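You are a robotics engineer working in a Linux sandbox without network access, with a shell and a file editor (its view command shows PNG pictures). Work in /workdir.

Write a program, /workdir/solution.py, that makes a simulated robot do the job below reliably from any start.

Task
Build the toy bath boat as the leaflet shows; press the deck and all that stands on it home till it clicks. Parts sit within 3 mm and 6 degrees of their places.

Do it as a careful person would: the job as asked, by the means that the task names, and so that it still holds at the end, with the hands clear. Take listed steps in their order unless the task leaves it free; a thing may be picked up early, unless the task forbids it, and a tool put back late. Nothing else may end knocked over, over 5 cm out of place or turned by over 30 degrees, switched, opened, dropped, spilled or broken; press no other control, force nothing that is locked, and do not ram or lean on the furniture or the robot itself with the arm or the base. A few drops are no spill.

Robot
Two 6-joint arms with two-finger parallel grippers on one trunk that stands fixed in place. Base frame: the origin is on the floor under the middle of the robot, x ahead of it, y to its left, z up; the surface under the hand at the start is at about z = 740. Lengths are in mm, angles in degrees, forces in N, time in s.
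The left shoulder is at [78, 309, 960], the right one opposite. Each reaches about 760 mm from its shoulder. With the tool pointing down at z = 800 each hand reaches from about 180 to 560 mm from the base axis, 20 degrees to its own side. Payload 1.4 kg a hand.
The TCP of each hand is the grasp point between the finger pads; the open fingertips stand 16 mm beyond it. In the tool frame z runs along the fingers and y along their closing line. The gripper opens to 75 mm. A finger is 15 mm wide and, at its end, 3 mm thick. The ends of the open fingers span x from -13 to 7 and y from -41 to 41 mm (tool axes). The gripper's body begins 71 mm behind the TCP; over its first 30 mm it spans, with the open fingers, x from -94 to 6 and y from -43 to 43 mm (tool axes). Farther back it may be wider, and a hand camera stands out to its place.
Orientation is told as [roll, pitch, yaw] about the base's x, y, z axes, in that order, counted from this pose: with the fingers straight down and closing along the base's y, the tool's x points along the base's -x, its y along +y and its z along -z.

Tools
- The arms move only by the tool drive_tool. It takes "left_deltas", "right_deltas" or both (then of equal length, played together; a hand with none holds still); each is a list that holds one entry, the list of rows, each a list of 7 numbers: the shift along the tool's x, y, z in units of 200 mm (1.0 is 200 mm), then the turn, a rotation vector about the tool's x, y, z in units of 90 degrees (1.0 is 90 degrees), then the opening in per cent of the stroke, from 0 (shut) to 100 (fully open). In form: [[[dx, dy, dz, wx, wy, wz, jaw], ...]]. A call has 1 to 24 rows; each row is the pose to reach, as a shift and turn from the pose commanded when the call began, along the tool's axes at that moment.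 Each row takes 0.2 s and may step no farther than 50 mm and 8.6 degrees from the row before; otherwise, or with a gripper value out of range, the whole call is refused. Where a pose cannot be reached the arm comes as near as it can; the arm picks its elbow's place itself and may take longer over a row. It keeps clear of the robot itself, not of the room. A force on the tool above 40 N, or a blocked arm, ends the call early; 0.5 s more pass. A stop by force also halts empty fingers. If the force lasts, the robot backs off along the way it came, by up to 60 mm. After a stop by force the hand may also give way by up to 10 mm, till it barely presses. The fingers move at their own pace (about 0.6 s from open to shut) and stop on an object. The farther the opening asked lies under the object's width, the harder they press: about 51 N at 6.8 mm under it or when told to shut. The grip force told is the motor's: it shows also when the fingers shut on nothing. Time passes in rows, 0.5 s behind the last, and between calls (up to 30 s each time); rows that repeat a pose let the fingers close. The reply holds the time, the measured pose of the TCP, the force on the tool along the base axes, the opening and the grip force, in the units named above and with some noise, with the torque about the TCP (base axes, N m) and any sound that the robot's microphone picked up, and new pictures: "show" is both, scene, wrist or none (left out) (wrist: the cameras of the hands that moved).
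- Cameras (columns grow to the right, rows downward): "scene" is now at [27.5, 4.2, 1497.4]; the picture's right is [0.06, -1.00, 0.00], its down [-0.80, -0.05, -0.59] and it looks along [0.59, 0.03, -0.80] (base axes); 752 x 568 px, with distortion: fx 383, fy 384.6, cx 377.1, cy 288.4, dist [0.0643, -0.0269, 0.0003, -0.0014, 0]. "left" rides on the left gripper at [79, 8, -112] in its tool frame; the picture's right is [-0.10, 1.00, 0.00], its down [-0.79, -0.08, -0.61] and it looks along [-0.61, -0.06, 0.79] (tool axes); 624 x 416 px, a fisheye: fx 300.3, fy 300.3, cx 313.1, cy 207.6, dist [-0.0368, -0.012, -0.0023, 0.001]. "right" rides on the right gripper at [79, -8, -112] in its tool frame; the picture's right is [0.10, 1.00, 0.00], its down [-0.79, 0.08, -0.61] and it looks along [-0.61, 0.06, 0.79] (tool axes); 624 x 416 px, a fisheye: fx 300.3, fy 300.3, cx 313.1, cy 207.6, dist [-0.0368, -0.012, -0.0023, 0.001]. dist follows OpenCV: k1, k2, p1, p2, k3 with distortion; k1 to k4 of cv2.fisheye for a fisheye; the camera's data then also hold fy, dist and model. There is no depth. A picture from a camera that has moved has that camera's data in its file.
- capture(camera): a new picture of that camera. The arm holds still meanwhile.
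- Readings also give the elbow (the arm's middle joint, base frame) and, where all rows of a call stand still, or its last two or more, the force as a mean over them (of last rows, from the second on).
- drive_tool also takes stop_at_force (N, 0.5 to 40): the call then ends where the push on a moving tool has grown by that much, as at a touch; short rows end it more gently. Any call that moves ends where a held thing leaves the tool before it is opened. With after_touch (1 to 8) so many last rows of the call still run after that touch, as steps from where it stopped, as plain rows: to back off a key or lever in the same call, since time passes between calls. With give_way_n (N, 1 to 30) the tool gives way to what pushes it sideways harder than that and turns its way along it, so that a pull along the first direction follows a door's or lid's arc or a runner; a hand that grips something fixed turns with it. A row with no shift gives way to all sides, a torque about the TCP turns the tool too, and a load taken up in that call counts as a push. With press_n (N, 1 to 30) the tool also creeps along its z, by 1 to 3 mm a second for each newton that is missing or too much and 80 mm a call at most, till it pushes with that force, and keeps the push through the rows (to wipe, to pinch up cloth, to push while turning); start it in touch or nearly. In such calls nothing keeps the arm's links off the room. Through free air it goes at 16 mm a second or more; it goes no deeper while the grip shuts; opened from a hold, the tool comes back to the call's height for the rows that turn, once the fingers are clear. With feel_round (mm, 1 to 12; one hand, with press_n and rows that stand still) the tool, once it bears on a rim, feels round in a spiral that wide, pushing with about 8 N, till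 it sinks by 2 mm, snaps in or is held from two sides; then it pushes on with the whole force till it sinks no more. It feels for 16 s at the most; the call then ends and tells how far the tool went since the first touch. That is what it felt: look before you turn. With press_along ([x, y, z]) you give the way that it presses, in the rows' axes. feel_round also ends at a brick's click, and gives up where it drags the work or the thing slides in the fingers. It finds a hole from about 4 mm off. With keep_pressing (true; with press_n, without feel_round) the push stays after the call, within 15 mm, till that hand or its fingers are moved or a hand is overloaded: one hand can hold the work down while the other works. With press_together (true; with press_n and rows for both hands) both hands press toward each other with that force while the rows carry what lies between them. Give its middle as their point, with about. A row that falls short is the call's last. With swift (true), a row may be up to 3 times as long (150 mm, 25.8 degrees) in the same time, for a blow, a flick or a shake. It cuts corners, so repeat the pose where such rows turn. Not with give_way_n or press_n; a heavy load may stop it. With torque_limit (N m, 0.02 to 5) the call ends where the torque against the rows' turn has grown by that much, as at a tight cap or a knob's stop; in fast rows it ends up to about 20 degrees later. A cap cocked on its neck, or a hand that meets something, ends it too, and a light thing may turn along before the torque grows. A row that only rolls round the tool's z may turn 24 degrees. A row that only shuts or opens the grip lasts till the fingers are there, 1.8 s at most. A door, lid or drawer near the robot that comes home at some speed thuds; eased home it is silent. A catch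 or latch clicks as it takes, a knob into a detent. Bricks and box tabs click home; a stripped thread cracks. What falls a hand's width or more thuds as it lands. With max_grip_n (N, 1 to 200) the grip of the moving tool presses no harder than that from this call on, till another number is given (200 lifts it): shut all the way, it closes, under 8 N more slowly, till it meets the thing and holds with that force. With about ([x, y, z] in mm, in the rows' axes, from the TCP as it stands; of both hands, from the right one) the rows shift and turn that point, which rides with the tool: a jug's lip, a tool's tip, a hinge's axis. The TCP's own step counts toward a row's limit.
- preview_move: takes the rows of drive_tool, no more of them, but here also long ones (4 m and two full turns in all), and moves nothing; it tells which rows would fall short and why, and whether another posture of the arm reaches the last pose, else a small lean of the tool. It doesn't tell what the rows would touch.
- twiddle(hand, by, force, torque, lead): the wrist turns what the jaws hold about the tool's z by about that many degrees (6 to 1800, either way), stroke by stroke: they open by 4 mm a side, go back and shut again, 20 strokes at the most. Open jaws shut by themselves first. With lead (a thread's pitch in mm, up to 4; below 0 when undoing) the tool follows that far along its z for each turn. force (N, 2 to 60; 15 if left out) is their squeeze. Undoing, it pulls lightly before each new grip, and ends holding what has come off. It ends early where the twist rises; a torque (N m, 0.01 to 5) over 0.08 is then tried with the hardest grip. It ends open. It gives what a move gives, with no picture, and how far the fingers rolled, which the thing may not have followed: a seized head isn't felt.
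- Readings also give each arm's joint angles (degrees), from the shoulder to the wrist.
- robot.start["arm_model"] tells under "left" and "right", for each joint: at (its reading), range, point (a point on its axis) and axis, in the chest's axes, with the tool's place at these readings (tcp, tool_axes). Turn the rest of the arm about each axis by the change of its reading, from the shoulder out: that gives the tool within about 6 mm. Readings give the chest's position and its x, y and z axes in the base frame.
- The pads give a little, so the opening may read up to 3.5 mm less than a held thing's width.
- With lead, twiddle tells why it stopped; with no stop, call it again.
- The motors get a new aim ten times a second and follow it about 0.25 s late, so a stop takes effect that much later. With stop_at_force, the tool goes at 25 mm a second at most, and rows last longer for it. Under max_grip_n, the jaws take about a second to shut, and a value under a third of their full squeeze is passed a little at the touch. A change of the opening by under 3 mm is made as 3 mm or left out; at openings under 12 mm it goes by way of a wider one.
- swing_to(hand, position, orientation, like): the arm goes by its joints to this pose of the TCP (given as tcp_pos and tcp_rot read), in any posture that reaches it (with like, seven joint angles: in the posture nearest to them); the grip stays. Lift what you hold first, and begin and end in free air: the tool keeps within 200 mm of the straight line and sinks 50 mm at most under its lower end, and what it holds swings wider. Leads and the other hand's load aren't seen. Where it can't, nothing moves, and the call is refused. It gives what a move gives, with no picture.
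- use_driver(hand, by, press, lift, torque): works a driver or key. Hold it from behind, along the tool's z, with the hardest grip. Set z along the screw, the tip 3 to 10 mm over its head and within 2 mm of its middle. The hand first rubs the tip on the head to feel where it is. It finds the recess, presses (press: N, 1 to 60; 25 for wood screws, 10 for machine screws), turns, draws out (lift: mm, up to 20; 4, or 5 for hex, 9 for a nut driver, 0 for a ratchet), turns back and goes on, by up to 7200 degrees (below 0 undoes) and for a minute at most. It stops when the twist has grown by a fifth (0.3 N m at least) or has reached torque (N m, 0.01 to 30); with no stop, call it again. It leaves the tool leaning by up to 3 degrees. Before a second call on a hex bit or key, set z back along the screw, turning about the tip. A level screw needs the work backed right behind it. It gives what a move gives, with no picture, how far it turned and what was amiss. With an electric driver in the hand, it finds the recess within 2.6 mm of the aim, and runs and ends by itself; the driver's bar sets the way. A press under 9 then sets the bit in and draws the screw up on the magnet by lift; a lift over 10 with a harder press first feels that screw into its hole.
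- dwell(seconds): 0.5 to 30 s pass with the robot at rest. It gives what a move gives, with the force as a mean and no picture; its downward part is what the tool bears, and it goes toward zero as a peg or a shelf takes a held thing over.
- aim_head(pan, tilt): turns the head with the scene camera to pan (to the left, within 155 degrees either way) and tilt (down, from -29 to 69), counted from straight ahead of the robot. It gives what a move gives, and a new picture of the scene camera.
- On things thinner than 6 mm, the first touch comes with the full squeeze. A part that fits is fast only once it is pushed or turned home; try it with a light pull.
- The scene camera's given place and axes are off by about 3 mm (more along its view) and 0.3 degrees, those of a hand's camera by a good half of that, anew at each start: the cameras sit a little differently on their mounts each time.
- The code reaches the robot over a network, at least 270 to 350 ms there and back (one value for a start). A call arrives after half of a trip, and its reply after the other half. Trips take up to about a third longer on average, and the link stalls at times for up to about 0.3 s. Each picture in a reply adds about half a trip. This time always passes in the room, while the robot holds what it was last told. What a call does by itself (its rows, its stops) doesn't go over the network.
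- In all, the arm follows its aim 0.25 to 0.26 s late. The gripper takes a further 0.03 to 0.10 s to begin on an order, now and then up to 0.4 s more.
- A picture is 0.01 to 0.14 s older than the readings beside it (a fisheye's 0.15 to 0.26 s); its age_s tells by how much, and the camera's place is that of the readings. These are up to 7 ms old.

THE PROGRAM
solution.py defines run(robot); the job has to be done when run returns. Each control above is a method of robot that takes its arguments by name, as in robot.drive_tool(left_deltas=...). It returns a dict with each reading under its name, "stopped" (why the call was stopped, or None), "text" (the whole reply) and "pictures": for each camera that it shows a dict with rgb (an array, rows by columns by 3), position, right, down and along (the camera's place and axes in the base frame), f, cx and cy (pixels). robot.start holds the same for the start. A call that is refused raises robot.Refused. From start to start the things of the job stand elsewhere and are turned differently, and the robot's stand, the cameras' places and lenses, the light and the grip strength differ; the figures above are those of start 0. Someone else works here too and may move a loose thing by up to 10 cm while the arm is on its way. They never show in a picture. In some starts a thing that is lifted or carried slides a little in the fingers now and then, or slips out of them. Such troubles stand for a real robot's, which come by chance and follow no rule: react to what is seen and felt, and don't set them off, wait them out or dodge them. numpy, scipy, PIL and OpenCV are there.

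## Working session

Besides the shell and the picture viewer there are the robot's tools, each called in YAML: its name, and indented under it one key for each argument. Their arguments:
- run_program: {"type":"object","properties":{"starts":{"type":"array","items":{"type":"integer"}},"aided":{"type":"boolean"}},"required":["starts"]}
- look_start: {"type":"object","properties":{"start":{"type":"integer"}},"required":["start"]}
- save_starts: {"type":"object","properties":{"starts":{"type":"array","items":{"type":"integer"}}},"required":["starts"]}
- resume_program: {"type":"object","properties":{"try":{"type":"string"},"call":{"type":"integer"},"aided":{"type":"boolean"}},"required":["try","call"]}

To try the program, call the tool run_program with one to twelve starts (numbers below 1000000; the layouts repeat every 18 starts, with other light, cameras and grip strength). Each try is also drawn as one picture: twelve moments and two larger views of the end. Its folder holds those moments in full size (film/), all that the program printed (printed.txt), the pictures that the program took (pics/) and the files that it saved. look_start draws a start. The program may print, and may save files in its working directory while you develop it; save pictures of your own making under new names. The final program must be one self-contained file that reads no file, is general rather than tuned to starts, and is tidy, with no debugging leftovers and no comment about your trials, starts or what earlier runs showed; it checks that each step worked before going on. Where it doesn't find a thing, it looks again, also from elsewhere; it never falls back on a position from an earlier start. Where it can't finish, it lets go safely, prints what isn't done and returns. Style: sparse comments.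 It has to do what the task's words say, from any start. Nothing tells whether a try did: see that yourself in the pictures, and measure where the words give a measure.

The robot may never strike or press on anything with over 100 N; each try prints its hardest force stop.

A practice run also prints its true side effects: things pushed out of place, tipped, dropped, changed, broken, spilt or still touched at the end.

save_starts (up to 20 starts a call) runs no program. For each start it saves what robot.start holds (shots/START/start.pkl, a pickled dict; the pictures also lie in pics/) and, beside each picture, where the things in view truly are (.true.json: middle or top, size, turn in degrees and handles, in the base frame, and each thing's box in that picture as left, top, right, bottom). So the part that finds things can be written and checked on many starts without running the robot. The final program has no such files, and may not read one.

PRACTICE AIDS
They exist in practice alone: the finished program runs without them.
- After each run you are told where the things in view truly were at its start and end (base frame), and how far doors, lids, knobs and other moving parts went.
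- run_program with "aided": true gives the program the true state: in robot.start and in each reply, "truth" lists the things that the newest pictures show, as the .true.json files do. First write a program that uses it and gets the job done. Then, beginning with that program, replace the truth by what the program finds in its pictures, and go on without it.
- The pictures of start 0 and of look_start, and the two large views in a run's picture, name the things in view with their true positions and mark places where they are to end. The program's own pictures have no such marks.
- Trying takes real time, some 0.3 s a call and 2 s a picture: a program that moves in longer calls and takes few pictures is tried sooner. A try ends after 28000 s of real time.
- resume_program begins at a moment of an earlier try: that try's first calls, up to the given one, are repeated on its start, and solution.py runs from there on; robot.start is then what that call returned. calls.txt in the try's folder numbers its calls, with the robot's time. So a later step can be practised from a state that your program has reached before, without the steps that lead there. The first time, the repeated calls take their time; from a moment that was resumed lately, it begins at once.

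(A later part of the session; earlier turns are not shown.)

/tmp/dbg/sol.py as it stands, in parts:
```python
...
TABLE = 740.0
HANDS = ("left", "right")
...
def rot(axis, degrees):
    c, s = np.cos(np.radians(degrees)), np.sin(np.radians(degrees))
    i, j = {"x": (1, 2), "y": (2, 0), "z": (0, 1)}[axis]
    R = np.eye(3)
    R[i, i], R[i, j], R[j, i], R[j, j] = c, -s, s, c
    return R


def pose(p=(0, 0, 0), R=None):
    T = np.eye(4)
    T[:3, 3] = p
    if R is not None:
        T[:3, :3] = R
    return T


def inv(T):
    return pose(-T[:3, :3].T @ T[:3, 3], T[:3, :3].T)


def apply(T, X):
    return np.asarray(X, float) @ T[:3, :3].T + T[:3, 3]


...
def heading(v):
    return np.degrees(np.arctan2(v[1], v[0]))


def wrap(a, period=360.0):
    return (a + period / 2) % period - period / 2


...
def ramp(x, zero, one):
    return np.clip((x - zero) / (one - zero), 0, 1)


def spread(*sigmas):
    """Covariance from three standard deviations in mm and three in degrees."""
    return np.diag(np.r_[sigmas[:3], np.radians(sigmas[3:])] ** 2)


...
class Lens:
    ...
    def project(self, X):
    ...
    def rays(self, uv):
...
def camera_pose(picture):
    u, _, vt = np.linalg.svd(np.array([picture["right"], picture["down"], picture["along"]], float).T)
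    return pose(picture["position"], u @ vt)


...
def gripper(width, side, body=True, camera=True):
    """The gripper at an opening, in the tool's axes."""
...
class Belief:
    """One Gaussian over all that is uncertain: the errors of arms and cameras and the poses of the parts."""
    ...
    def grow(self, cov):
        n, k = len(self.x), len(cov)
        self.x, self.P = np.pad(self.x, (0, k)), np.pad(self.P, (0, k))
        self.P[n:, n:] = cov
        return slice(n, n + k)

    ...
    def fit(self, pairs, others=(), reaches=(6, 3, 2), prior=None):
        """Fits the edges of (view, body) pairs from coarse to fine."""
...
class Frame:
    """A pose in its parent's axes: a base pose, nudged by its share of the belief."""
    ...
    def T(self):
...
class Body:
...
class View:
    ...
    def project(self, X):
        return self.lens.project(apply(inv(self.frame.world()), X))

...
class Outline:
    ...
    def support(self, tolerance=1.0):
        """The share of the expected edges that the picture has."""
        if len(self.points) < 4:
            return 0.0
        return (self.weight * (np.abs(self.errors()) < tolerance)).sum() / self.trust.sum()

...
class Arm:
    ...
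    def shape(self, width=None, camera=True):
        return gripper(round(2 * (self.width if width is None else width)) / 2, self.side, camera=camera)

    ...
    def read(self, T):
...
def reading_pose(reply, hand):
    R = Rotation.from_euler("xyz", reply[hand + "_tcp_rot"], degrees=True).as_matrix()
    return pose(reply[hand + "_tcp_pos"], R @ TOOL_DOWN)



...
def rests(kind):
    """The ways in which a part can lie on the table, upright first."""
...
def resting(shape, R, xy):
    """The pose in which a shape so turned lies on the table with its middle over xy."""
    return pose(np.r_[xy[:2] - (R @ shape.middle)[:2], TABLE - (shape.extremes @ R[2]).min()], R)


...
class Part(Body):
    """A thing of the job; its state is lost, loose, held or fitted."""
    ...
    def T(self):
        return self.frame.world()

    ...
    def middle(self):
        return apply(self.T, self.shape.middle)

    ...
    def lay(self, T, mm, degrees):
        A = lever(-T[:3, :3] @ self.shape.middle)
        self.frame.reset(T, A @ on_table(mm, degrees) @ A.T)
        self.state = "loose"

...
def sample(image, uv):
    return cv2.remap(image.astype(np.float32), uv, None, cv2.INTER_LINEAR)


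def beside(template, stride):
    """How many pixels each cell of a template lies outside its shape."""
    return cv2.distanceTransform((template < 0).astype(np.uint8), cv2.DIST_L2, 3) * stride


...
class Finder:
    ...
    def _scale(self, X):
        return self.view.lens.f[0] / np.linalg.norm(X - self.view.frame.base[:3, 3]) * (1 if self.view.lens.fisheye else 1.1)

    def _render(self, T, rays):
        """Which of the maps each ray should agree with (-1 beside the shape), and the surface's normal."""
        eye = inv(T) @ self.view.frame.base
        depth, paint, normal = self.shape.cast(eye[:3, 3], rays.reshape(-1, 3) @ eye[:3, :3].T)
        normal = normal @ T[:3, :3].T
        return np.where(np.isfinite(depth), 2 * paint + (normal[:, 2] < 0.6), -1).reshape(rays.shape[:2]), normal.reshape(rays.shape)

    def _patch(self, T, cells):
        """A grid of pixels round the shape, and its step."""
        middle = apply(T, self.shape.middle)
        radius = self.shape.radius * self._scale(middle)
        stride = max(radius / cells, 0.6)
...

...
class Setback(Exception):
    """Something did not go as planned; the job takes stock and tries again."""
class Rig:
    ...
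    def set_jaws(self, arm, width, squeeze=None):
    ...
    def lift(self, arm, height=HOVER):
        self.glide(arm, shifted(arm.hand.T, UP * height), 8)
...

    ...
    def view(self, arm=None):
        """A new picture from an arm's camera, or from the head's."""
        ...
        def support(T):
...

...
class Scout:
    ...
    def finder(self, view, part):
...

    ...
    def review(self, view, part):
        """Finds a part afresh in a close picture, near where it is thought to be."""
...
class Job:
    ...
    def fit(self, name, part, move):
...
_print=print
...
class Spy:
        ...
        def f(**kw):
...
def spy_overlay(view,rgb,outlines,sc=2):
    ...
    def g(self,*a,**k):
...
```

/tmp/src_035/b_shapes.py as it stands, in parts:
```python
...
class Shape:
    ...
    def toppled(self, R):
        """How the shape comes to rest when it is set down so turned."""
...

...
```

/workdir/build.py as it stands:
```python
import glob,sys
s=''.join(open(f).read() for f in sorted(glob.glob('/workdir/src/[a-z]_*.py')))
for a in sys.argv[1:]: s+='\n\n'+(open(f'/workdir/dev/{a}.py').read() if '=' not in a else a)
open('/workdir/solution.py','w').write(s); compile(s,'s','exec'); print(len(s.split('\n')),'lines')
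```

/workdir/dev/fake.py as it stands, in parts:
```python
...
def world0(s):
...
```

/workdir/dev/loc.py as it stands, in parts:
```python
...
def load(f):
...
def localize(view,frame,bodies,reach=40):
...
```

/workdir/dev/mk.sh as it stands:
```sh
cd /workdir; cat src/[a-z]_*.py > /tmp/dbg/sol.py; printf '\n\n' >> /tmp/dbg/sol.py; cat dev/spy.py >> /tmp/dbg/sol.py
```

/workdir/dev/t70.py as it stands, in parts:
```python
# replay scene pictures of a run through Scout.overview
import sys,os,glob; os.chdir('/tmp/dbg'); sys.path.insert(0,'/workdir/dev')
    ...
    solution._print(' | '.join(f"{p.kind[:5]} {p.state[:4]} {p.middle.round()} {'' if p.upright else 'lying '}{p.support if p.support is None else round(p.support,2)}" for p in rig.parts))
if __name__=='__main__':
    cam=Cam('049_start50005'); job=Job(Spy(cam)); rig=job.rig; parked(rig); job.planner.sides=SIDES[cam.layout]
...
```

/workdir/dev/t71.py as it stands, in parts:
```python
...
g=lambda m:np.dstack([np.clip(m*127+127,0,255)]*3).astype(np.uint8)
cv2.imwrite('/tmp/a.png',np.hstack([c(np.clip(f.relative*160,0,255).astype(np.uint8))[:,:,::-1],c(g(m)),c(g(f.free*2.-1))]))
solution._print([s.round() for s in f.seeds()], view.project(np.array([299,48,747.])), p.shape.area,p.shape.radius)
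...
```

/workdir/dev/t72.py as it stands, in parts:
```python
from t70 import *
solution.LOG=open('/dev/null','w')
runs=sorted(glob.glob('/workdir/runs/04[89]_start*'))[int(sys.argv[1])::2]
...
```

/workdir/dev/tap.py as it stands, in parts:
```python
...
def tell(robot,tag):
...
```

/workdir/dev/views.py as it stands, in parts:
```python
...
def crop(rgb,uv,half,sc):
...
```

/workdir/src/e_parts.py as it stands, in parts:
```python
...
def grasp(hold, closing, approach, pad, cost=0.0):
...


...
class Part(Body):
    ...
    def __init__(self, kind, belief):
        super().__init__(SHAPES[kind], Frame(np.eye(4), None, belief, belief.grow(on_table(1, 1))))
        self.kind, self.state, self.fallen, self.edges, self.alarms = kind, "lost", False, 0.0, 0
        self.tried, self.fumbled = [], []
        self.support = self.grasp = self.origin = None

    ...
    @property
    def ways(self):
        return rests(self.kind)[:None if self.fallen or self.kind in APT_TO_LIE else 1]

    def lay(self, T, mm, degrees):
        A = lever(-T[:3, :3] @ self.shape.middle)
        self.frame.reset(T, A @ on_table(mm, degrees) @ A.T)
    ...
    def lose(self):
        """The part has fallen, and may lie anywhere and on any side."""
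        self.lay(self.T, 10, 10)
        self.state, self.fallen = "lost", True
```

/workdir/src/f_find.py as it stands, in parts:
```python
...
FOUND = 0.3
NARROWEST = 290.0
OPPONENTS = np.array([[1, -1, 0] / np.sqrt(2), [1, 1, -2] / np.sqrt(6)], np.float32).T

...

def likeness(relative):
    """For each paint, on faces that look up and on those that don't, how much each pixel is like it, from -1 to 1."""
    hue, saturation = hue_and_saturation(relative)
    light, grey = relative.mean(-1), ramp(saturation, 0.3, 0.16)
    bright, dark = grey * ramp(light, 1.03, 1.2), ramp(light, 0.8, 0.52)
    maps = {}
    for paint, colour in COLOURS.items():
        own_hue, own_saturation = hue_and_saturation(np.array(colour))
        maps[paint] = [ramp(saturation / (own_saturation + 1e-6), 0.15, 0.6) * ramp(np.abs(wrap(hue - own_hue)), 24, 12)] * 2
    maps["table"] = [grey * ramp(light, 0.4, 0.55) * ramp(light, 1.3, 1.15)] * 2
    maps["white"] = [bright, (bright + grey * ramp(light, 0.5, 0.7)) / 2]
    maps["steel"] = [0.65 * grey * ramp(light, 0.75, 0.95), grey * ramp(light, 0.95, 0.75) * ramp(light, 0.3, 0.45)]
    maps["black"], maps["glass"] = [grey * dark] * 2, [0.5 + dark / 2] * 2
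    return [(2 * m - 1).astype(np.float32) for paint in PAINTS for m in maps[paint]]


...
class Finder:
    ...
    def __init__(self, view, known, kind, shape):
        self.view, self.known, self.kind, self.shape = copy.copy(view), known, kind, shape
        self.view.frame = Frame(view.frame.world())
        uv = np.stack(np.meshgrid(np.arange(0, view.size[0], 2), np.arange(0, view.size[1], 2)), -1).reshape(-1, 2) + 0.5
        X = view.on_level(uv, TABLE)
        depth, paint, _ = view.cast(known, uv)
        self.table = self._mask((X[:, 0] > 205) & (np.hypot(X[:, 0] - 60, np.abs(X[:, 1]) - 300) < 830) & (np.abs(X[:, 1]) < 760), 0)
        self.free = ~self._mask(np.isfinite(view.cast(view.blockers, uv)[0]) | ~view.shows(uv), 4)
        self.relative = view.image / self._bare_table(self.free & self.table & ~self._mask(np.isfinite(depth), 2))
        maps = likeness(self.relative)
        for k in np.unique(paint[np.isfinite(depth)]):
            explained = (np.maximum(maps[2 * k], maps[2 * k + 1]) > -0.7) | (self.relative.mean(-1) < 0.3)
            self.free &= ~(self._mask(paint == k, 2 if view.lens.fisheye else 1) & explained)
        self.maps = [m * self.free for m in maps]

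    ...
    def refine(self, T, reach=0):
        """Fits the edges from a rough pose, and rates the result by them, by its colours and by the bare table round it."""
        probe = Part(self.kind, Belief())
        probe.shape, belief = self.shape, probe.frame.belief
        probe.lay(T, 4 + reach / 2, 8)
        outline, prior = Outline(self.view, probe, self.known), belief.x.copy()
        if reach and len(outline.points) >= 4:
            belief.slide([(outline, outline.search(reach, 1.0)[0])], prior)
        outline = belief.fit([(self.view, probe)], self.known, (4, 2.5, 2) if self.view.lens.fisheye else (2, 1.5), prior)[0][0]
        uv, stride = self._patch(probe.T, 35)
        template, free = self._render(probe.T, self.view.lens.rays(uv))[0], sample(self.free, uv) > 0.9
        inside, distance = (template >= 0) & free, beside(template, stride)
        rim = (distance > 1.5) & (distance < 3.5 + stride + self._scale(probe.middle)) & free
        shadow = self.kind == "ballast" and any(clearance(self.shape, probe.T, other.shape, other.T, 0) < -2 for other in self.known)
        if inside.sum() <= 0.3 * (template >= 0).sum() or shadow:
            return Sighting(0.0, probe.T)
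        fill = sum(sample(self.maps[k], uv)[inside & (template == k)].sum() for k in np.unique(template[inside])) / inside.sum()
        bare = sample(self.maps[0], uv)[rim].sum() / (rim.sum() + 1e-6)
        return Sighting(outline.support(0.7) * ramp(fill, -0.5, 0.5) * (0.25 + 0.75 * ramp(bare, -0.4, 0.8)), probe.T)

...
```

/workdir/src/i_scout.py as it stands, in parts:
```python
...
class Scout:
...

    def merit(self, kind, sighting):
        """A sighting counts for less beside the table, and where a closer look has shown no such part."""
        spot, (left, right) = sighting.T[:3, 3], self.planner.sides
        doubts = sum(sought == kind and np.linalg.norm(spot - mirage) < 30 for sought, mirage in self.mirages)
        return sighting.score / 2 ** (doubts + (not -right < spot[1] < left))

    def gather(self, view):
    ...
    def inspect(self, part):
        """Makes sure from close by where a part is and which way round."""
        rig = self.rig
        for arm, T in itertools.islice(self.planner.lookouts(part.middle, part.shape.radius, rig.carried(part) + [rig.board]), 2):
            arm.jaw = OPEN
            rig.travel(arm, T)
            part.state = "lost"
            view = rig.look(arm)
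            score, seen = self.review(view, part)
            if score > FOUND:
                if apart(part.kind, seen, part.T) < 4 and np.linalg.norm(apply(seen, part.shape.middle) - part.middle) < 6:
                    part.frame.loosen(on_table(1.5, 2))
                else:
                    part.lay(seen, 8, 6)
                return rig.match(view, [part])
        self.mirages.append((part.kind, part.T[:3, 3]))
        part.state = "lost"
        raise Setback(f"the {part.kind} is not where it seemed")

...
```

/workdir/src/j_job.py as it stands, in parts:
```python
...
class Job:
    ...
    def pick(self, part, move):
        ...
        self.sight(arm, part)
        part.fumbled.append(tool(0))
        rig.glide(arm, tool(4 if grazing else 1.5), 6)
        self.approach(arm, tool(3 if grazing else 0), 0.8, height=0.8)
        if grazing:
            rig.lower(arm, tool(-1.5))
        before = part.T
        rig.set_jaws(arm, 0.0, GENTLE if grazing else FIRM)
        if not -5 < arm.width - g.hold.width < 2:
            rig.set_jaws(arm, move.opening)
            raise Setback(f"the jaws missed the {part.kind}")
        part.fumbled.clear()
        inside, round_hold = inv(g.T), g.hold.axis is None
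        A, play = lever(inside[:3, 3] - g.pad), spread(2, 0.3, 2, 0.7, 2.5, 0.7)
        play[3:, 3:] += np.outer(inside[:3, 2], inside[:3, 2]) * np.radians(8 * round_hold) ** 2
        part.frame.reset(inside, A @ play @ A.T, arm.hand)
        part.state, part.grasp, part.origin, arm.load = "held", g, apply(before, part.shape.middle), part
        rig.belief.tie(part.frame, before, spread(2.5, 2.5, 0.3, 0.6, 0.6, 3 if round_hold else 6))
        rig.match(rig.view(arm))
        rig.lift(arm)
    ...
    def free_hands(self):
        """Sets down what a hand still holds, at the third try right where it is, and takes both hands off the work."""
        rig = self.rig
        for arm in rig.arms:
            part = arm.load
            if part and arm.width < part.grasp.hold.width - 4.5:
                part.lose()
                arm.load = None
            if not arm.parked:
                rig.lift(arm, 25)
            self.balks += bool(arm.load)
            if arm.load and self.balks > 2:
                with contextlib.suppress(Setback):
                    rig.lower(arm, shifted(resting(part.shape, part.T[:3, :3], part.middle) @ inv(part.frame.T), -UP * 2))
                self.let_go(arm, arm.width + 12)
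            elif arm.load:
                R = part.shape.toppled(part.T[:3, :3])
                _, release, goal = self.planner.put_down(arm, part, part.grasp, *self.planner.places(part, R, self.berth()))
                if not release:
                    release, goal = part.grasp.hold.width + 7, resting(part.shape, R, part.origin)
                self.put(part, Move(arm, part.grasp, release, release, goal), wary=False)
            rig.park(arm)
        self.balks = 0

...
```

```bash
cd /workdir/dev; cat > t74.py <<'E'
# close review of fallen parts in saved pictures of run 052
from t70 import *
solution.LOG=open('/dev/null','w')
RUN='/workdir/runs/052_start50005/pics/'
def scene():
    job=world0(1); rig=job.rig; rig.hull.lay(pose((333,-1,TABLE),rot('z',180)),.3,.3)
    ball=rig.parts[1]; ball.lay(resting(ball.shape,rot('z',-40)@rot('x',90),np.array([463.,287])),1,1); ball.fallen=True
    boll=min((p for p in rig.parts if p.kind=='bollard'),key=lambda p:np.linalg.norm(p.middle[:2]-[461,269]))
    R=next(R for R in (rot('z',a)@rests('bollard')[1] for a in range(360)) if abs(wrap(heading(R[:,2])-207))<.6)
    boll.lay(resting(boll.shape,R,np.array([299.,48])),1,1); boll.fallen=True
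    return job,ball,boll
def view_of(job,name,skip):
    hand=name.split('_')[1]; arm=job.rig.arms[HANDS.index(hand)]
    mount=inv(reading_pose(job.rig.robot.start,hand))@camera_pose(job.rig.robot.start['pictures'][hand])
    p=load(RUN+name+'.png'); b=Belief(); T=camera_pose(p)@inv(mount); H=Frame(T,None,b,b.grow(spread(15,15,15,5,5,5)))
    v=View(p,Frame(mount,H),[Body(gripper(75,arm.side,camera=False),H)])
    localize(v,H,[Body(q.shape,Frame(q.T)) for q in job.rig.known if q not in skip and q.kind not in('pennant','board')],60)
    return v,p
def terms(f,T):
    probe=Part(f.kind,Belief()); probe.lay(T,4,8); prior=probe.frame.belief.x.copy()
    o=probe.frame.belief.fit([(f.view,probe)],f.known,(4,2.5,2),prior)[0][0]
    uv,stride=f._patch(probe.T,35); template,free=f._render(probe.T,f.view.lens.rays(uv))[0],sample(f.free,uv)>.9
    inside,distance=(template>=0)&free,beside(template,stride); rim=(distance>1.5)&(distance<3.5+stride+f._scale(probe.middle))&free
    fill=sum(sample(f.maps[k],uv)[inside&(template==k)].sum() for k in np.unique(template[inside]))/inside.sum()
    return o,f'support {o.support(.7):.2f} n {len(o.points)} fill {fill:.2f} bare {sample(f.maps[0],uv)[rim].mean():.2f} free {inside.sum()/(template>=0).sum():.2f} at {probe.middle}'
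if __name__=='__main__':
    ims=[]
    for name in sys.argv[2:]:
        job,ball,boll=scene(); part=ball if sys.argv[1]=='ballast' else boll
        v,p=view_of(job,name,[ball,boll]); part.state='lost'; f=job.scout.finder(v,part); part.state='loose'
        o,txt=terms(f,part.T); s=job.scout.review(v,part)
        solution._print(name,txt,'| review',round(s.score,2),s.T is not None and (apply(s.T,part.shape.middle),s.T[2,:3]))
        u,w=(v.project(part.middle)).astype(int); crop=lambda im,k:im[::-1,::-1][k*(w-45):k*(w+45),k*(u-45):k*(u+45)][::-1,::-1]
        ims.append(np.vstack([cv2.resize(p['rgb'][w-45:w+45,u-45:u+45],None,fx=4,fy=4,interpolation=cv2.INTER_CUBIC)[::-1,::-1],crop(spy_overlay(v,p['rgb'],[o],4),4),cv2.resize(np.clip(f.relative*160*(.6+.4*f.free[...,None]),0,255).astype(np.uint8)[w-45:w+45,u-45:u+45],None,fx=4,fy=4)[::-1,::-1]]))
    cv2.imwrite('/tmp/a.png',np.hstack(ims)[:,:,::-1])
E
sh mk.sh; python t74.py ballast 161_left 163_left 165_left 168_left; cp /tmp/a.png /tmp/b.png; python t74.py bollard 355_left 357_left 378_right 453_left 466_left 468_left
```

```text
161_left support 0.41 n 92 fill -0.20 bare 1.00 free 1.00 at [462.2 287.  751. ] | review 0.07 (array([477.1, 300.8, 760. ]), array([ 1., -0., -0.]))
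163_left support 0.39 n 93 fill 0.63 bare 1.00 free 1.00 at [461.7 286.7 751. ] | review 0.41 (array([461.7, 286.7, 751. ]), array([-0.,  1., -0.]))
165_left support 0.45 n 84 fill -0.47 bare 0.70 free 1.00 at [463.6 289.7 751. ] | review 0.26 (array([477.7, 277.5, 760. ]), array([ 1.,  0., -0.]))
168_left support 0.41 n 95 fill -0.48 bare 0.65 free 1.00 at [462.8 287.1 751. ] | review 0.13 (array([476.8, 281.2, 760. ]), array([ 1.,  0., -0.]))
355_left support 0.34 n 38 fill 1.00 bare 0.38 free 1.00 at [299.3  48.3 747. ] | review 0.27 (array([299.2,  48.3, 747. ]), array([1. , 0.1, 0.1]))
357_left support 0.39 n 37 fill 0.92 bare 0.46 free 1.00 at [298.6  48.2 747. ] | review 0.23 (array([296.3,  54.8, 747. ]), array([1. , 0.1, 0.1]))
378_right support 0.00 n 0 fill nan bare nan free 0.00 at [299.  48. 747.] | review 0.0 (array([299.,  48., 747.]), array([1. , 0.1, 0.1]))
453_left support 0.41 n 31 fill 0.97 bare 0.72 free 1.00 at [299.2  47.4 747. ] | review 0.41 (array([299.1,  47.4, 747. ]), array([1. , 0.1, 0.1]))
466_left support 0.28 n 31 fill 0.98 bare 0.58 free 1.00 at [299.5  48.  747. ] | review 0.19 (array([299.2,  48.3, 747. ]), array([1. , 0.1, 0.1]))
468_left support 0.57 n 5 fill nan bare 1.00 free 0.00 at [299.9  50.2 747. ] | review 0.17 (array([279.8,  37.7, 747. ]), array([1. , 0.1, 0.1]))/workdir/dev/t74.py:24: RuntimeWarning: invalid value encountered in scalar divide
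  fill=sum(sample(f.maps[k],uv)[inside&(template==k)].sum() for k in np.unique(template[inside]))/inside.sum()
/workdir/dev/t74.py:25: RuntimeWarning: Mean of empty slice.
  return o,f'support {o.support(.7):.2f} n {len(o.points)} fill {fill:.2f} bare {sample(f.maps[0],uv)[rim].mean():.2f} free {inside.sum()/(template>=0).sum():.2f} at {probe.middle}'
numpy/_core/_methods.py:144: RuntimeWarning: invalid value encountered in divide
  ret = ret.dtype.type(ret / rcount)
```

View /tmp/b.png

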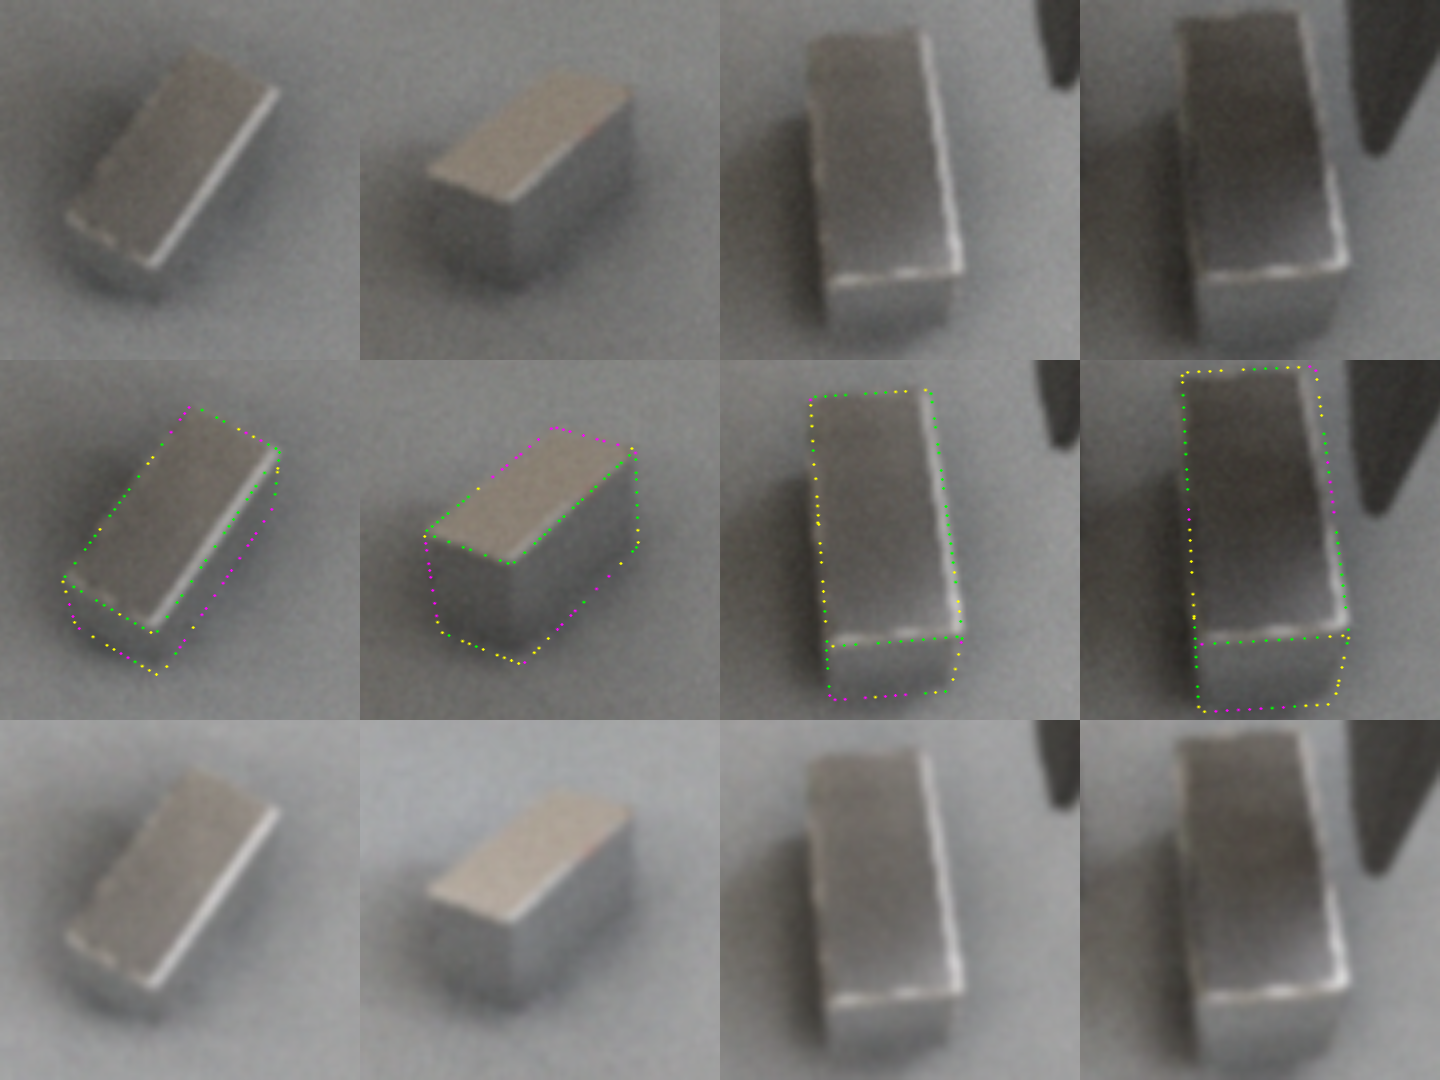

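View /tmp/a.png

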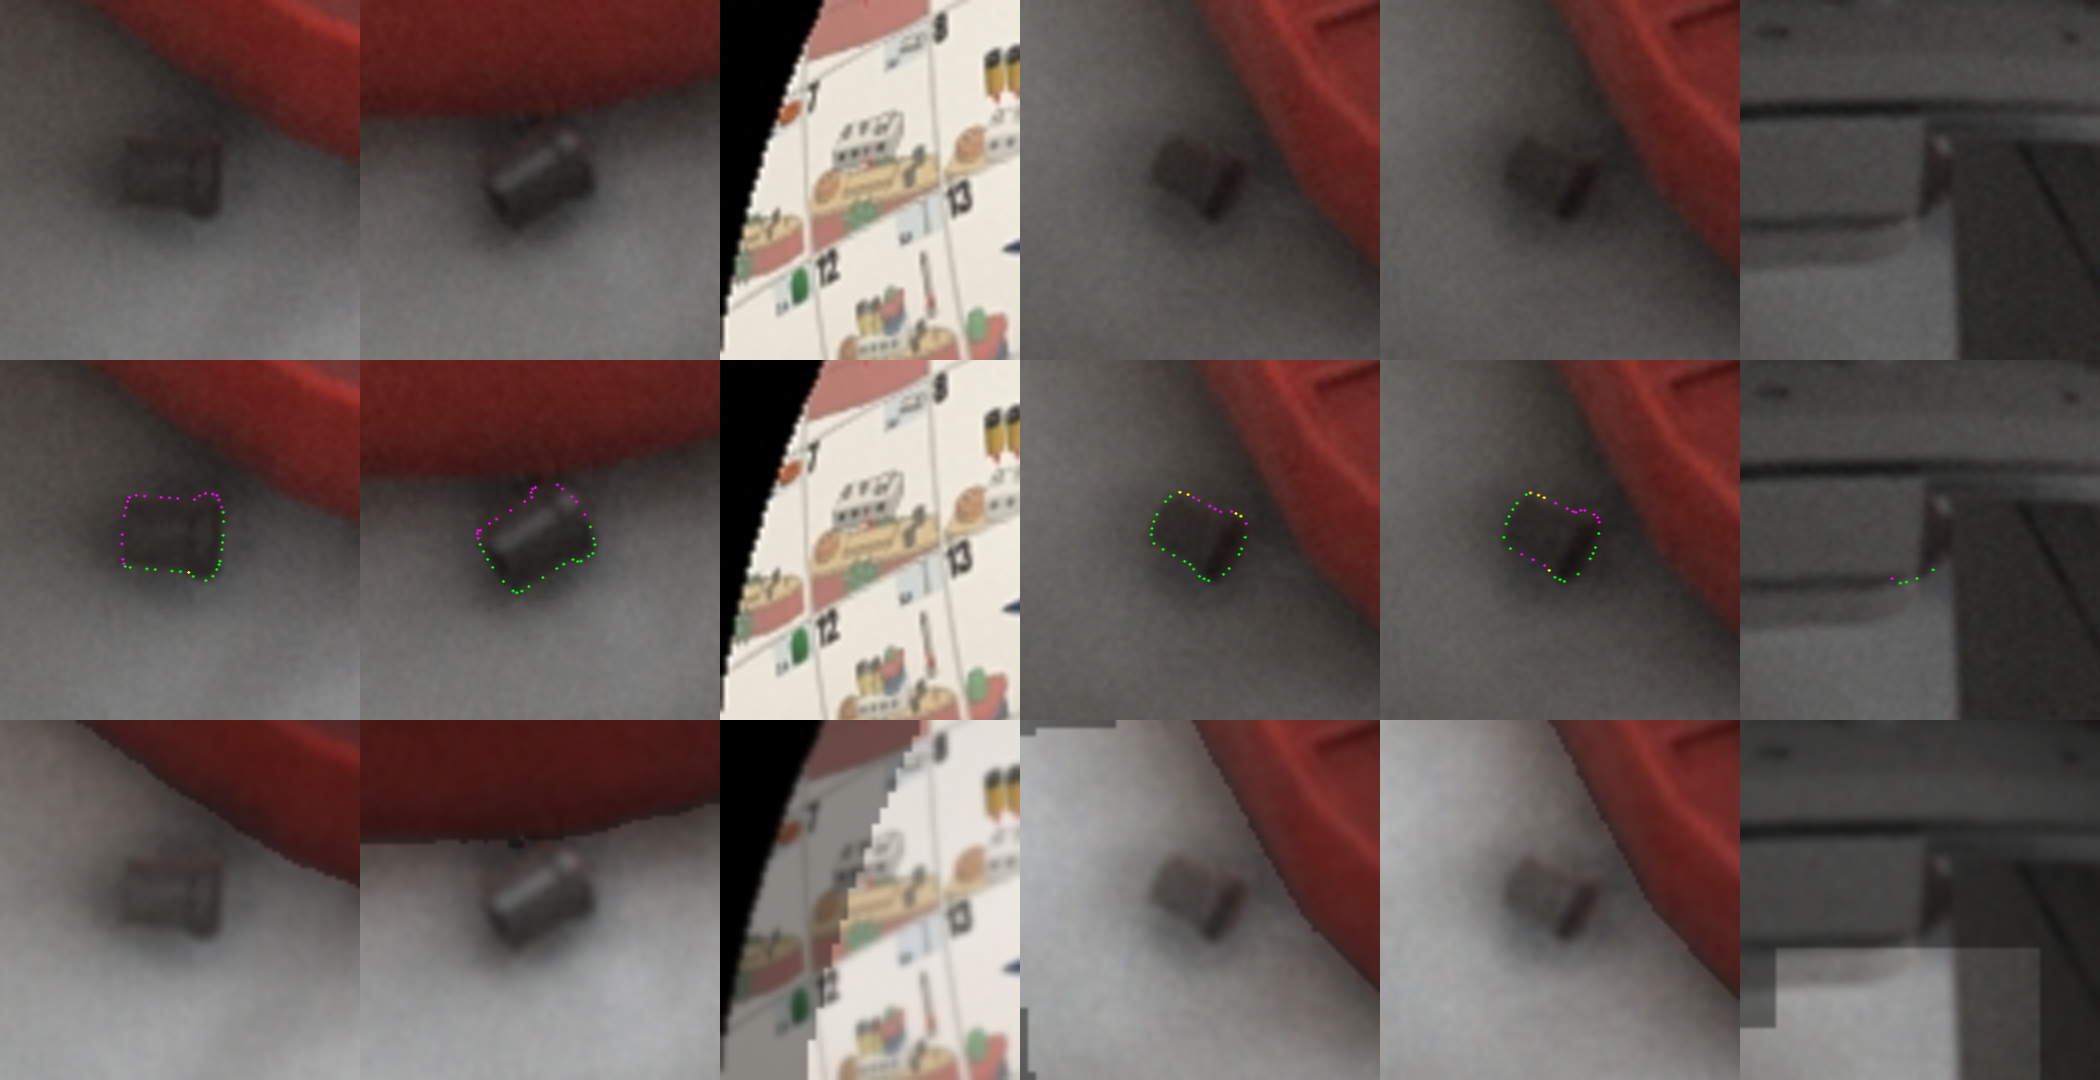

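```bash
cd /workdir; python - <<'E'
def sub(f,a,b):
    s=open(f).read(); assert s.count(a)==1,(f,a,s.count(a)); open(f,'w').write(s.replace(a,b))
f='src/f_find.py'
sub(f,'NARROWEST = 290.0\n','NARROWEST, TABLE_FRONT = 290.0, 210.0\n')
sub(f,'def likeness(relative):','def likeness(relative, close):')
sub(f,'''    maps["steel"] = [0.65 * grey * ramp(light, 0.75, 0.95), grey''','''    # From close by, the top of steel may mirror the dark hand.
    maps["steel"] = [0.65 * grey * (1.0 if close else ramp(light, 0.75, 0.95)), grey''')
sub(f,'maps = likeness(self.relative)','maps = likeness(self.relative, view.lens.fisheye)')
sub(f,'(X[:, 0] > 205)','(X[:, 0] > TABLE_FRONT - 5)')
sub(f,'if inside.sum() <= 0.3 * (template >= 0).sum() or shadow:','if inside.sum() <= 0.3 * (template >= 0).sum() or shadow or probe.middle[0] < TABLE_FRONT:')
f='src/i_scout.py'
sub(f,'''    def merit(self, kind, sighting):
        """A sighting counts for less beside the table, and where a closer look has shown no such part."""
        spot, (left, right) = sighting.T[:3, 3], self.planner.sides
        doubts = sum(sought == kind and np.linalg.norm(spot - mirage) < 30 for sought, mirage in self.mirages)
        return sighting.score / 2 ** (doubts + (not -right < spot[1] < left))
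''','''    def doubts(self, kind, T):
        """How often a closer look has shown no such part here."""
        return sum(sought == kind and np.linalg.norm(T[:3, 3] - mirage) < 30 for sought, mirage in self.mirages)

    def merit(self, kind, sighting):
        """A sighting counts for less where it has been doubted, and at the table's edges."""
        (x, y), (left, right) = sighting.T[:2, 3], self.planner.sides
        inland = x > TABLE_FRONT + 25 and -right < y < left
        return sighting.score / (1 + self.doubts(kind, sighting.T) + (not inland))
''')
sub(f,'''        """Makes sure from close by where a part is and which way round."""
        rig = self.rig
''','''        """Makes sure from close by where a part is and which way round; it takes less where the head keeps seeing it."""
        rig, least = self.rig, FOUND / (1 + 0.4 * self.doubts(part.kind, part.T))
''')
sub(f,"            if score > FOUND:\n","            if score > least:\n")
f='src/e_parts.py'
sub(f,'''        self.kind, self.state, self.fallen, self.edges, self.alarms = kind, "lost", False, 0.0, 0
''','''        self.kind, self.state, self.edges, self.alarms = kind, "lost", 0.0, 0
        self.fallen = self.felt = False
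''')
sub(f,'''    def ways(self):
        return''','''    def ways(self):
        """The sides that it may lie on; only one, once the jaws have felt which."""
        if self.felt:
            return [self.shape.toppled(self.T[:3, :3])]
        return''')
sub(f,'''self.state, self.fallen = "lost", True''','''self.state, self.fallen, self.felt = "lost", True, False''')
f='src/j_job.py'
sub(f,'''        if not -5 < arm.width - g.hold.width < 2:
            rig.set_jaws(arm, move.opening)
            raise Setback(f"the jaws missed the {part.kind}")
''','''        if not -3.6 < arm.width - g.hold.width < 2:
            # Steel shows too faintly to tell the ballast's side from its top, but the jaws tell.
            if part.kind == "ballast" and abs(arm.width - np.ptp(part.shape.extremes[:, 2])) < 1.5:
                part.lay(resting(part.shape, part.T[:3, :3] @ rot("x", 90), part.middle), 4, 3)
                part.felt = True
            rig.set_jaws(arm, move.opening)
            raise Setback(f"the jaws did not take the {part.kind} as planned")
''')
sub(f,'''            part = arm.load
            if part and arm.width < part.grasp.hold.width - 4.5:
                part.lose()
                arm.load = None
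            if not arm.parked:
                rig.lift(arm, 25)
            self.balks''','''            part = arm.load
            if part:
                rig.set_jaws(arm, 0.0)
            if part and arm.width < 1.5:
                part.lose()
                arm.load = None
            if not arm.parked:
                rig.lift(arm, 25)
            self.balks''')
E
sh dev/mk.sh; cd dev;  python t74.py ballast 161_left 163_left 165_left 168_left; grep -n "def toppled" -A16 ../src/b_shapes.py
```

```text
161_left support 0.41 n 92 fill 0.40 bare 1.00 free 1.00 at [462.2 287.  751. ] | review 0.29 (array([466.2, 290.2, 749. ]), array([-0., -0.,  1.]))
163_left support 0.39 n 93 fill 0.64 bare 1.00 free 1.00 at [461.7 286.7 751. ] | review 0.4 (array([461.7, 286.7, 751. ]), array([-0.,  1., -0.]))
165_left support 0.45 n 84 fill 0.40 bare 0.70 free 1.00 at [463.6 289.7 751. ] | review 0.45 (array([464.4, 290.7, 751. ]), array([0., 1., 0.]))
168_left support 0.41 n 95 fill 0.41 bare 0.65 free 1.00 at [462.8 287.1 751. ] | review 0.41 (array([463.9, 288.5, 751. ]), array([-0.,  1.,  0.]))
107:    def toppled(self, R):
108-        """How the shape comes to rest when it is set down so turned."""
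109-        down, heights = -R[2], -(self.facets[:, :3] @ self.centre + self.facets[:, 3])
110-        for _ in range(12):
111-            down = self.facets[(self.facets[:, :3] @ down / heights).argmax(), :3]
112-        return aligning(R @ down, -UP) @ R
113-
114-    def distance(self, X, limit):
115-        """How far the nearest of the points is from the shape (below zero inside), up to the limit."""
116-        X = X[((X > self.low - limit) & (X < self.high + limit)).all(1)]
117-        for planes, (low, high) in zip(self.planes, self.boxes) if len(X) else ():
118-            near = X[((X > low - limit) & (X < high + limit)).all(1)]
119-            if len(near):
120-                limit = min(limit, (near @ planes[:, :3].T + planes[:, 3]).max(1).min())
121-        return limit
122-
123-
```

```bash
cd /workdir; python build.py spy exp12
```

```text
2318 lines
```

resume_program:
  try: "049_start50005"
  call: 103
  aided: true

```text
start 50005: the program ran to its end; ended at 1169 s after 549 calls; force stops 0; side effects: none; picture: runs/054_start50005/film.png
truly, at the start (base frame, mm): red boat hull middle [486.0, -91.0, 760.0], turned 161.0 degrees; steel ballast block middle [687.0, 366.0, 749.0], turned 53.0 degrees; green paddle axle middle [660.0, 251.0, 765.0], turned 125.0 degrees; orange life ring middle [469.0, 201.0, 744.0], turned -143.0 degrees; orange life ring middle [629.0, -4.0, 744.0], turned 171.0 degrees; beige boat deck middle [716.0, 26.0, 757.0], turned 103.0 degrees; black bollard middle [461.0, 269.0, 748.0], turned 23.0 degrees; black bollard middle [570.0, 92.0, 748.0], turned -86.0 degrees; white cabin middle [699.0, -150.0, 758.0], turned 160.0 degrees; blue wheelhouse middle [416.0, -308.0, 753.0], turned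 -113.0 degrees; red roof middle [485.0, -331.0, 749.0], turned -110.0 degrees; green beacon middle [429.0, -391.0, 749.0], turned 4.0 degrees; white mast middle [634.0, -293.0, 795.0], turned -71.0 degrees; blue pennant middle [367.0, -397.0, 744.0], turned 69.0 degrees; yellow smokestack middle [547.0, 37.0, 749.0], turned -41.0 degrees; yellow smokestack middle [552.0, -356.0, 749.0], turned 71.0 degrees
truly, at the end (base frame, mm): red boat hull middle [337.0, -9.0, 760.0], turned -179.0 degrees; green paddle axle middle [351.0, -9.0, 769.0], turned 1.0 degrees; orange life ring middle [469.0, 201.0, 744.0], turned -143.0 degrees; orange life ring middle [629.0, -4.0, 744.0], turned 171.0 degrees; beige boat deck middle [337.0, -9.0, 790.0], turned -179.0 degrees; black bollard middle [295.0, 6.0, 794.0], turned -146.0 degrees; black bollard middle [296.0, -26.0, 794.0], turned 98.0 degrees; white cabin middle [699.0, -150.0, 758.0], turned 160.0 degrees; blue wheelhouse middle [416.0, -308.0, 753.0], turned -113.0 degrees; red roof middle [485.0, -331.0, 749.0], turned -110.0 degrees; green beacon middle [429.0, -391.0, 749.0], turned 4.0 degrees; white mast middle [634.0, -293.0, 795.0], turned -71.0 degrees; blue pennant middle [367.0, -397.0, 744.0], turned 69.0 degrees; yellow smokestack middle [547.0, 37.0, 749.0], turned -41.0 degrees; yellow smokestack middle [552.0, -356.0, 749.0], turned 71.0 degrees
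Setback: something is in the left hand's way
Setback: the hull is not where it was
['hull', 'ballast', 'axle', 'deck', 'port bollard', 'starboard bollard']
```

```bash
cd /workdir; python build.py; d=$(ls -d runs/054_*); grep -E "PICK|PRINT|STEP|DONE|rivals|found .* (ballast|bollard)|width|thud" $d/log.txt | cut -c1-210
```

```text
2191 lines
  found 8 bollard [572.8  92.7 748. ] up [0. 0. 1.] support 1.0  true-est [-2.8 -0.7 -0. ] tilt 0 yaw -86.0/2
  found 8 bollard [299.9  48.3 748. ] up [-0. -0.  1.] support 0.93  true-est [-0.9 -0.3 -1. ] tilt 85 yaw 117.0/-6
  found 8 ballast [458.4 282.8 749. ] up [-0.  0.  1.] support 0.58  true-est [4.6 4.2 2. ] tilt 90 yaw -40.0/137
STEP ballast call 20 t 258.9
  found 21 bollard [299.6  48.3 747. ] up [1.  0.1 0.1] support 1.0  true-est [-0.6 -0.3 -0. ] tilt 85 yaw 117.0/-24
  found 21 ballast [454.3 282.4 751. ] up [0. 1. 0.] support 0.58  true-est [8.7 4.6 0. ] tilt 90 yaw -40.0/143
  rivals ballast ['0.25/1.00/0', '0.23/2.53/90', '0.24/2.14/90']
  rivals ballast ['0.43/1.09/0', '0.41/1.13/180', '0.42/1.00/180']
  found 25 ballast [464.2 291.2 751. ] up [0. 1. 0.] support 0.42  true-est [-1.2 -4.2  0. ] tilt 90 yaw -40.0/140
PICK ballast call 25 t=284.1 left at[464.2 291.2 751. ] z-axis[-0.  0. -1.] q[-4. 50. 86. 44. 90. 47.] hold(0, 0, 11) pad(0.0, 0.0, 5.5) open 52.0 -> [472.3 351.3 751. ] up[ 0.  1. -0.] q[-15.  45.  95.  40.  9
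  width 39.4
  rivals ballast ['0.57/1.00/0', '0.51/1.60/179', '0.53/1.57/179', '0.46/1.42/180']
  found 52 ballast [467.4 361.2 751. ] up [-0.  1. -0.] support 0.59  true-est [-3.4 -4.2  0. ] tilt 90 yaw 15.0/-165
PICK ballast call 52 t=326.2 left at[467.4 361.2 751. ] z-axis[ 0.1 -0.5 -0.9] q[-26.  53.  90.  43.  61.  77.] hold(0, 0, 11) pad(0.4, 0.0, 10.5) open 52.0 -> [469.1 360.9 741.5] up[0.  0.1 1. ] q[-23.  38. 12
  width 39.4
  rivals ballast ['0.27/1.11/0', '0.25/1.00/90']
  rivals ballast ['0.42/1.00/0', '0.41/1.40/90', '0.40/1.43/90']
  found 85 ballast [472.7 360.8 749. ] up [ 0. -0.  1.] support 0.38  true-est [-3.7 -4.8  0. ] tilt 0 yaw -135.0/45
PICK ballast call 85 t=381.9 left at[472.7 360.8 749. ] z-axis[ 0.  0. -1.] q[-12.  53.  79.  49.  90.  33.] hold(0, 0, 13.5) pad(0.4, 0.0, 10.5) open 34.0 -> [306.4  -1.3 743.4] up[0. 0. 1.] q[46. 46. 91. 44. 
  width 21.2
DONE ballast support 0.7656994473468247  true-est [-0.8  0.  -0. ] tilt 0 yaw -180.0/-179 hull  true-est [-1.   0.2 -0.4] tilt 0 yaw -180.0/-179
STEP axle call 121 t 431.4
PICK axle call 126 t=446.3 left at[665.6 254.1 765.3] z-axis[ 0.6  0.4 -0.7] q[ 10.  68.  55.  21. 120.  35.] hold(0, -8, 0) pad(0.0, 0.0, 5.5) open 17.0 -> [470.  360.  765.2] up[0. 0. 1.] q[-19.  36. 117.   4
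  width 4.9
PICK axle call 154 t=487.5 left at[472.5 359.  765.3] z-axis[ 0. -0. -1.] q[ -4.  48.  84.  48.  90. -49.] hold(0, -8, 0) pad(0.4, 0.0, 10.5) open 17.0 -> [348.9  -0.3 769.1] up[0. 0. 1.] q[ 49.  49.  81.  50. 
  width 4.7
DONE axle support 0.45090320752213253  true-est [-2.9 -1.  -0.6] tilt 8 yaw 1.0/-180 hull  true-est [-2.5 -0.6 -0.5] tilt 0 yaw -180.0/-180
STEP deck call 218 t 565.5
  found 244 bollard [574.5  94.1 747.9] up [0. 0. 1.] support 1.0  true-est [-4.5 -2.1  0.1] tilt 0 yaw -86.0/1
PICK bollard call 244 t=665.3 left at[574.5  94.1 747.9] z-axis[ 0.5 -0.2 -0.9] q[22. 58. 73. 20. 90.  0.] hold(0, 0, 13) pad(0.0, 0.0, 5.5) open 27.0 -> [350. 160. 740.] up[0. 0. 1.] q[ 34.  29. 124.  25. 120.
  width 13.3
PICK deck call 273 t=708.4 left at[690.   42.5 756.6] z-axis[ 0.7 -0.5 -0.5] q[26. 87. 26.  7. 85. -3.] hold(-79.5, 0, 28) pad(0.4, 0.0, 13.0) open 23.4 -> [310.4 360.4 740. ] up[0. 0. 1.] q[  3.  35. 124.  26.
  width 10.3
PICK deck call 304 t=758.2 left at[308.2 361.8 756.9] z-axis[ 0.  0. -1.] q[-19.  26. 125.  28.  90.  26.] hold(-12, 0, 18.8) pad(0.4, 0.0, 10.5) open 40.4 -> [336.5   0.  772.9] up[ 0. -0.  1.] q[42. 49. 77. 5
  width 26.8
DONE deck support 0.6165755632006411  true-est [-2.1 -0.6 -0.8] tilt 0 yaw -179.0/-179 hull  true-est [-2.1 -0.6 -0.7] tilt 0 yaw -179.0/-179
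STEP port bollard call 348 t 820.4
  rivals bollard ['0.25/1.00/0', '0.22/3.22/169']
  rivals bollard ['0.45/1.29/0', '0.36/1.00/169', '0.36/1.36/149']
  found 356 bollard [300.9  49.1 747. ] up [1.  0.1 0.1] support 0.56  true-est [-1.9 -1.1 -0. ] tilt 85 yaw 117.0/-22
PICK bollard call 356 t=842.5 left at[300.9  49.1 747. ] z-axis[ 0.1 -0.2 -1. ] q[ 37.  28. 128.  10.  84.  71.] hold(0, 0, 13) pad(3.2, 0.0, 12.0) open 22.0 -> [348.  272.3 746.2] up[1.  0.1 0.1] q[ 13.  36. 1
PRINT Setback: something is in the left hand's way
STEP port bollard call 364 t 868.1
  rivals bollard ['0.53/1.00/0', '0.39/3.47/169']
  found 368 bollard [300.7  48.3 747. ] up [1.  0.1 0.1] support 0.54  true-est [-1.7 -0.3  0. ] tilt 85 yaw 117.0/-22
PICK bollard call 368 t=877.2 left at[300.7  48.3 747. ] z-axis[ 0.1 -0.2 -1. ] q[ 37.  29. 128.  10.  84.  70.] hold(0, 0, 13) pad(3.2, 0.0, 12.0) open 22.0 -> [348.  272.3 746.2] up[1.  0.1 0.1] q[ 13.  36. 1
  width 13.3
  rivals bollard ['0.85/1.00/0', '0.70/5.67/167', '0.68/6.14/166']
  found 402 bollard [346.3 280.4 747. ] up [1.  0.1 0.1] support 0.91  true-est [-2.3 -4.4 -0. ] tilt 85 yaw -21.0/-153
PICK bollard call 402 t=935.4 left at[346.3 280.4 747. ] z-axis[-0.1 -0.5 -0.9] q[-20.  42. 115.  38.  65.  57.] hold(0, 0, 13) pad(0.4, 0.0, 13.0) open 27.0 -> [390. 320. 740.] up[0. 0. 1.] q[-25.  36. 123.  2
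  width 13.3
  found 430 bollard [390.6 319.3 748. ] up [0. 0. 1.] support 0.9  true-est [-2.6 -3.3  0. ] tilt 0 yaw 136.0/105
PICK bollard call 430 t=982.3 left at[390.6 319.3 748. ] z-axis[-0.  0. -1.] q[  4.  34. 116.  30.  90. -71.] hold(0, 0, 13) pad(0.0, 0.0, 5.5) open 27.0 -> [294.8 -16.1 787.6] up[-0. -0.  1.] q[49. 41. 89. 50.
  width 13.3
PRINT Setback: the hull is not where it was
STEP port bollard call 461 t 1034.8
  found 465 bollard [349.7 161.7 747.7] up [ 0. -0.  1.] support 0.87  true-est [-1.7 -1.7  0.3] tilt 0 yaw -11.0/74
PICK bollard call 465 t=1042.9 left at[349.7 161.7 747.7] z-axis[ 0.  0. -1.] q[ 33.  32. 119.  29.  90. -73.] hold(0, 0, 13) pad(0.0, 0.0, 5.5) open 27.0 -> [299.2 -23.8 787.3] up[0. 0. 1.] q[49. 43. 86. 51. 9
  width 13.3
DONE port bollard support 0.7147323285685486  true-est [-1.7 -0.8 -2.1] tilt 0 yaw 97.0/-179 hull  true-est [-2.2 -0.8 -1.4] tilt 0 yaw -179.0/-180
STEP starboard bollard call 501 t 1093.3
  rivals bollard ['0.86/1.00/0', '0.65/4.09/180']
  found 506 bollard [349.2 279.5 747.9] up [ 0. -0.  1.] support 0.88  true-est [-2.2 -3.5  0.1] tilt 0 yaw -132.0/-165
PICK bollard call 506 t=1108.7 left at[349.2 279.5 747.9] z-axis[-0. -0. -1.] q[  2.  32. 119.  29.  90.  17.] hold(0, 0, 13) pad(0.0, 0.0, 5.5) open 27.0 -> [297.6   9.2 787.6] up[0. 0. 1.] q[46. 38. 94. 47. 8
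  width 13.3
DONE starboard bollard support 0.7146130761595533  true-est [-2.2 -0.8 -1.5] tilt 0 yaw -146.0/-179 hull  true-est [-2.3 -0.2 -1. ] tilt 0 yaw -179.0/-179
PRINT ['hull', 'ballast', 'axle', 'deck', 'port bollard', 'starboard bollard']
```

```bash
cd /workdir; d=$(ls -d runs/054_*); sed -n '/PICK bollard call 430/,/STEP port bollard call 461/p' $d/log.txt | cut -c1-250; grep MOVED $d/log.txt
```

```text
PICK bollard call 430 t=982.3 left at[390.6 319.3 748. ] z-axis[-0.  0. -1.] q[  4.  34. 116.  30.  90. -71.] hold(0, 0, 13) pad(0.0, 0.0, 5.5) open 27.0 -> [294.8 -16.1 787.6] up[-0. -0.  1.] q[49. 41. 89. 50. 90. 49.]
  look 432 hand  
  settle 434 miss 1.4
  look 435 hand deck=0.0 
  settle 438 miss 0.6
  look 441 hand hull=0.0 deck=0.1 boll*=0.6  held [ 0.3 -0.  -0.6  0.   0.1 -0. ] sd[0.4 0.3 0.5 0.5 0.6 2.8] true-est [-3.6 -4.8 -0.4] tilt 0 yaw 137.0/105
  width 13.3
FIT port bollard
  look 445 hand hull=0.0 deck=0.0 boll*=0.8 mast=0.5  held [ 0.4 -0.  -0.6  0.   0.1 -0. ] sd[0.3 0.2 0.4 0.4 0.6 2.8] true-est [-1.2  0.  -1.4] tilt 0 yaw -147.0/-179
PRINT Setback: the hull is not where it was
  look 449 hand hull=0.6 boll*=1.0  held [ 0.5  0.  -0.7  0.   0.2 -0. ] sd[0.3 0.2 0.4 0.4 0.6 2.8] true-est [-1.9 -3.9  0.1] tilt 0 yaw -132.0/-164
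  settle 451 miss 0.9
  lower 457 left 1.7 F[-0.8 -0.5  7.3] lead[-1.1  2.3 -9.4] at[ -59.9 -300.9  -47.7    0.1   -0.1   14. ]
  look 460 hand hull=0.6 axle=0.1 
STEP port bollard call 461 t 1034.8
MOVED deck call 240 to [684.  41. 757.] from [716.  26. 757.]
MOVED ballast call 365 to [312.  -9. 753.] from [306.   0. 753.]
MOVED hull call 365 to [339.  -8. 760.] from [333.   1. 760.]
MOVED deck call 365 to [339.  -8. 790.] from [333.   1. 790.]
MOVED axle call 365 to [353.  -8. 769.] from [347.   1. 769.]
```

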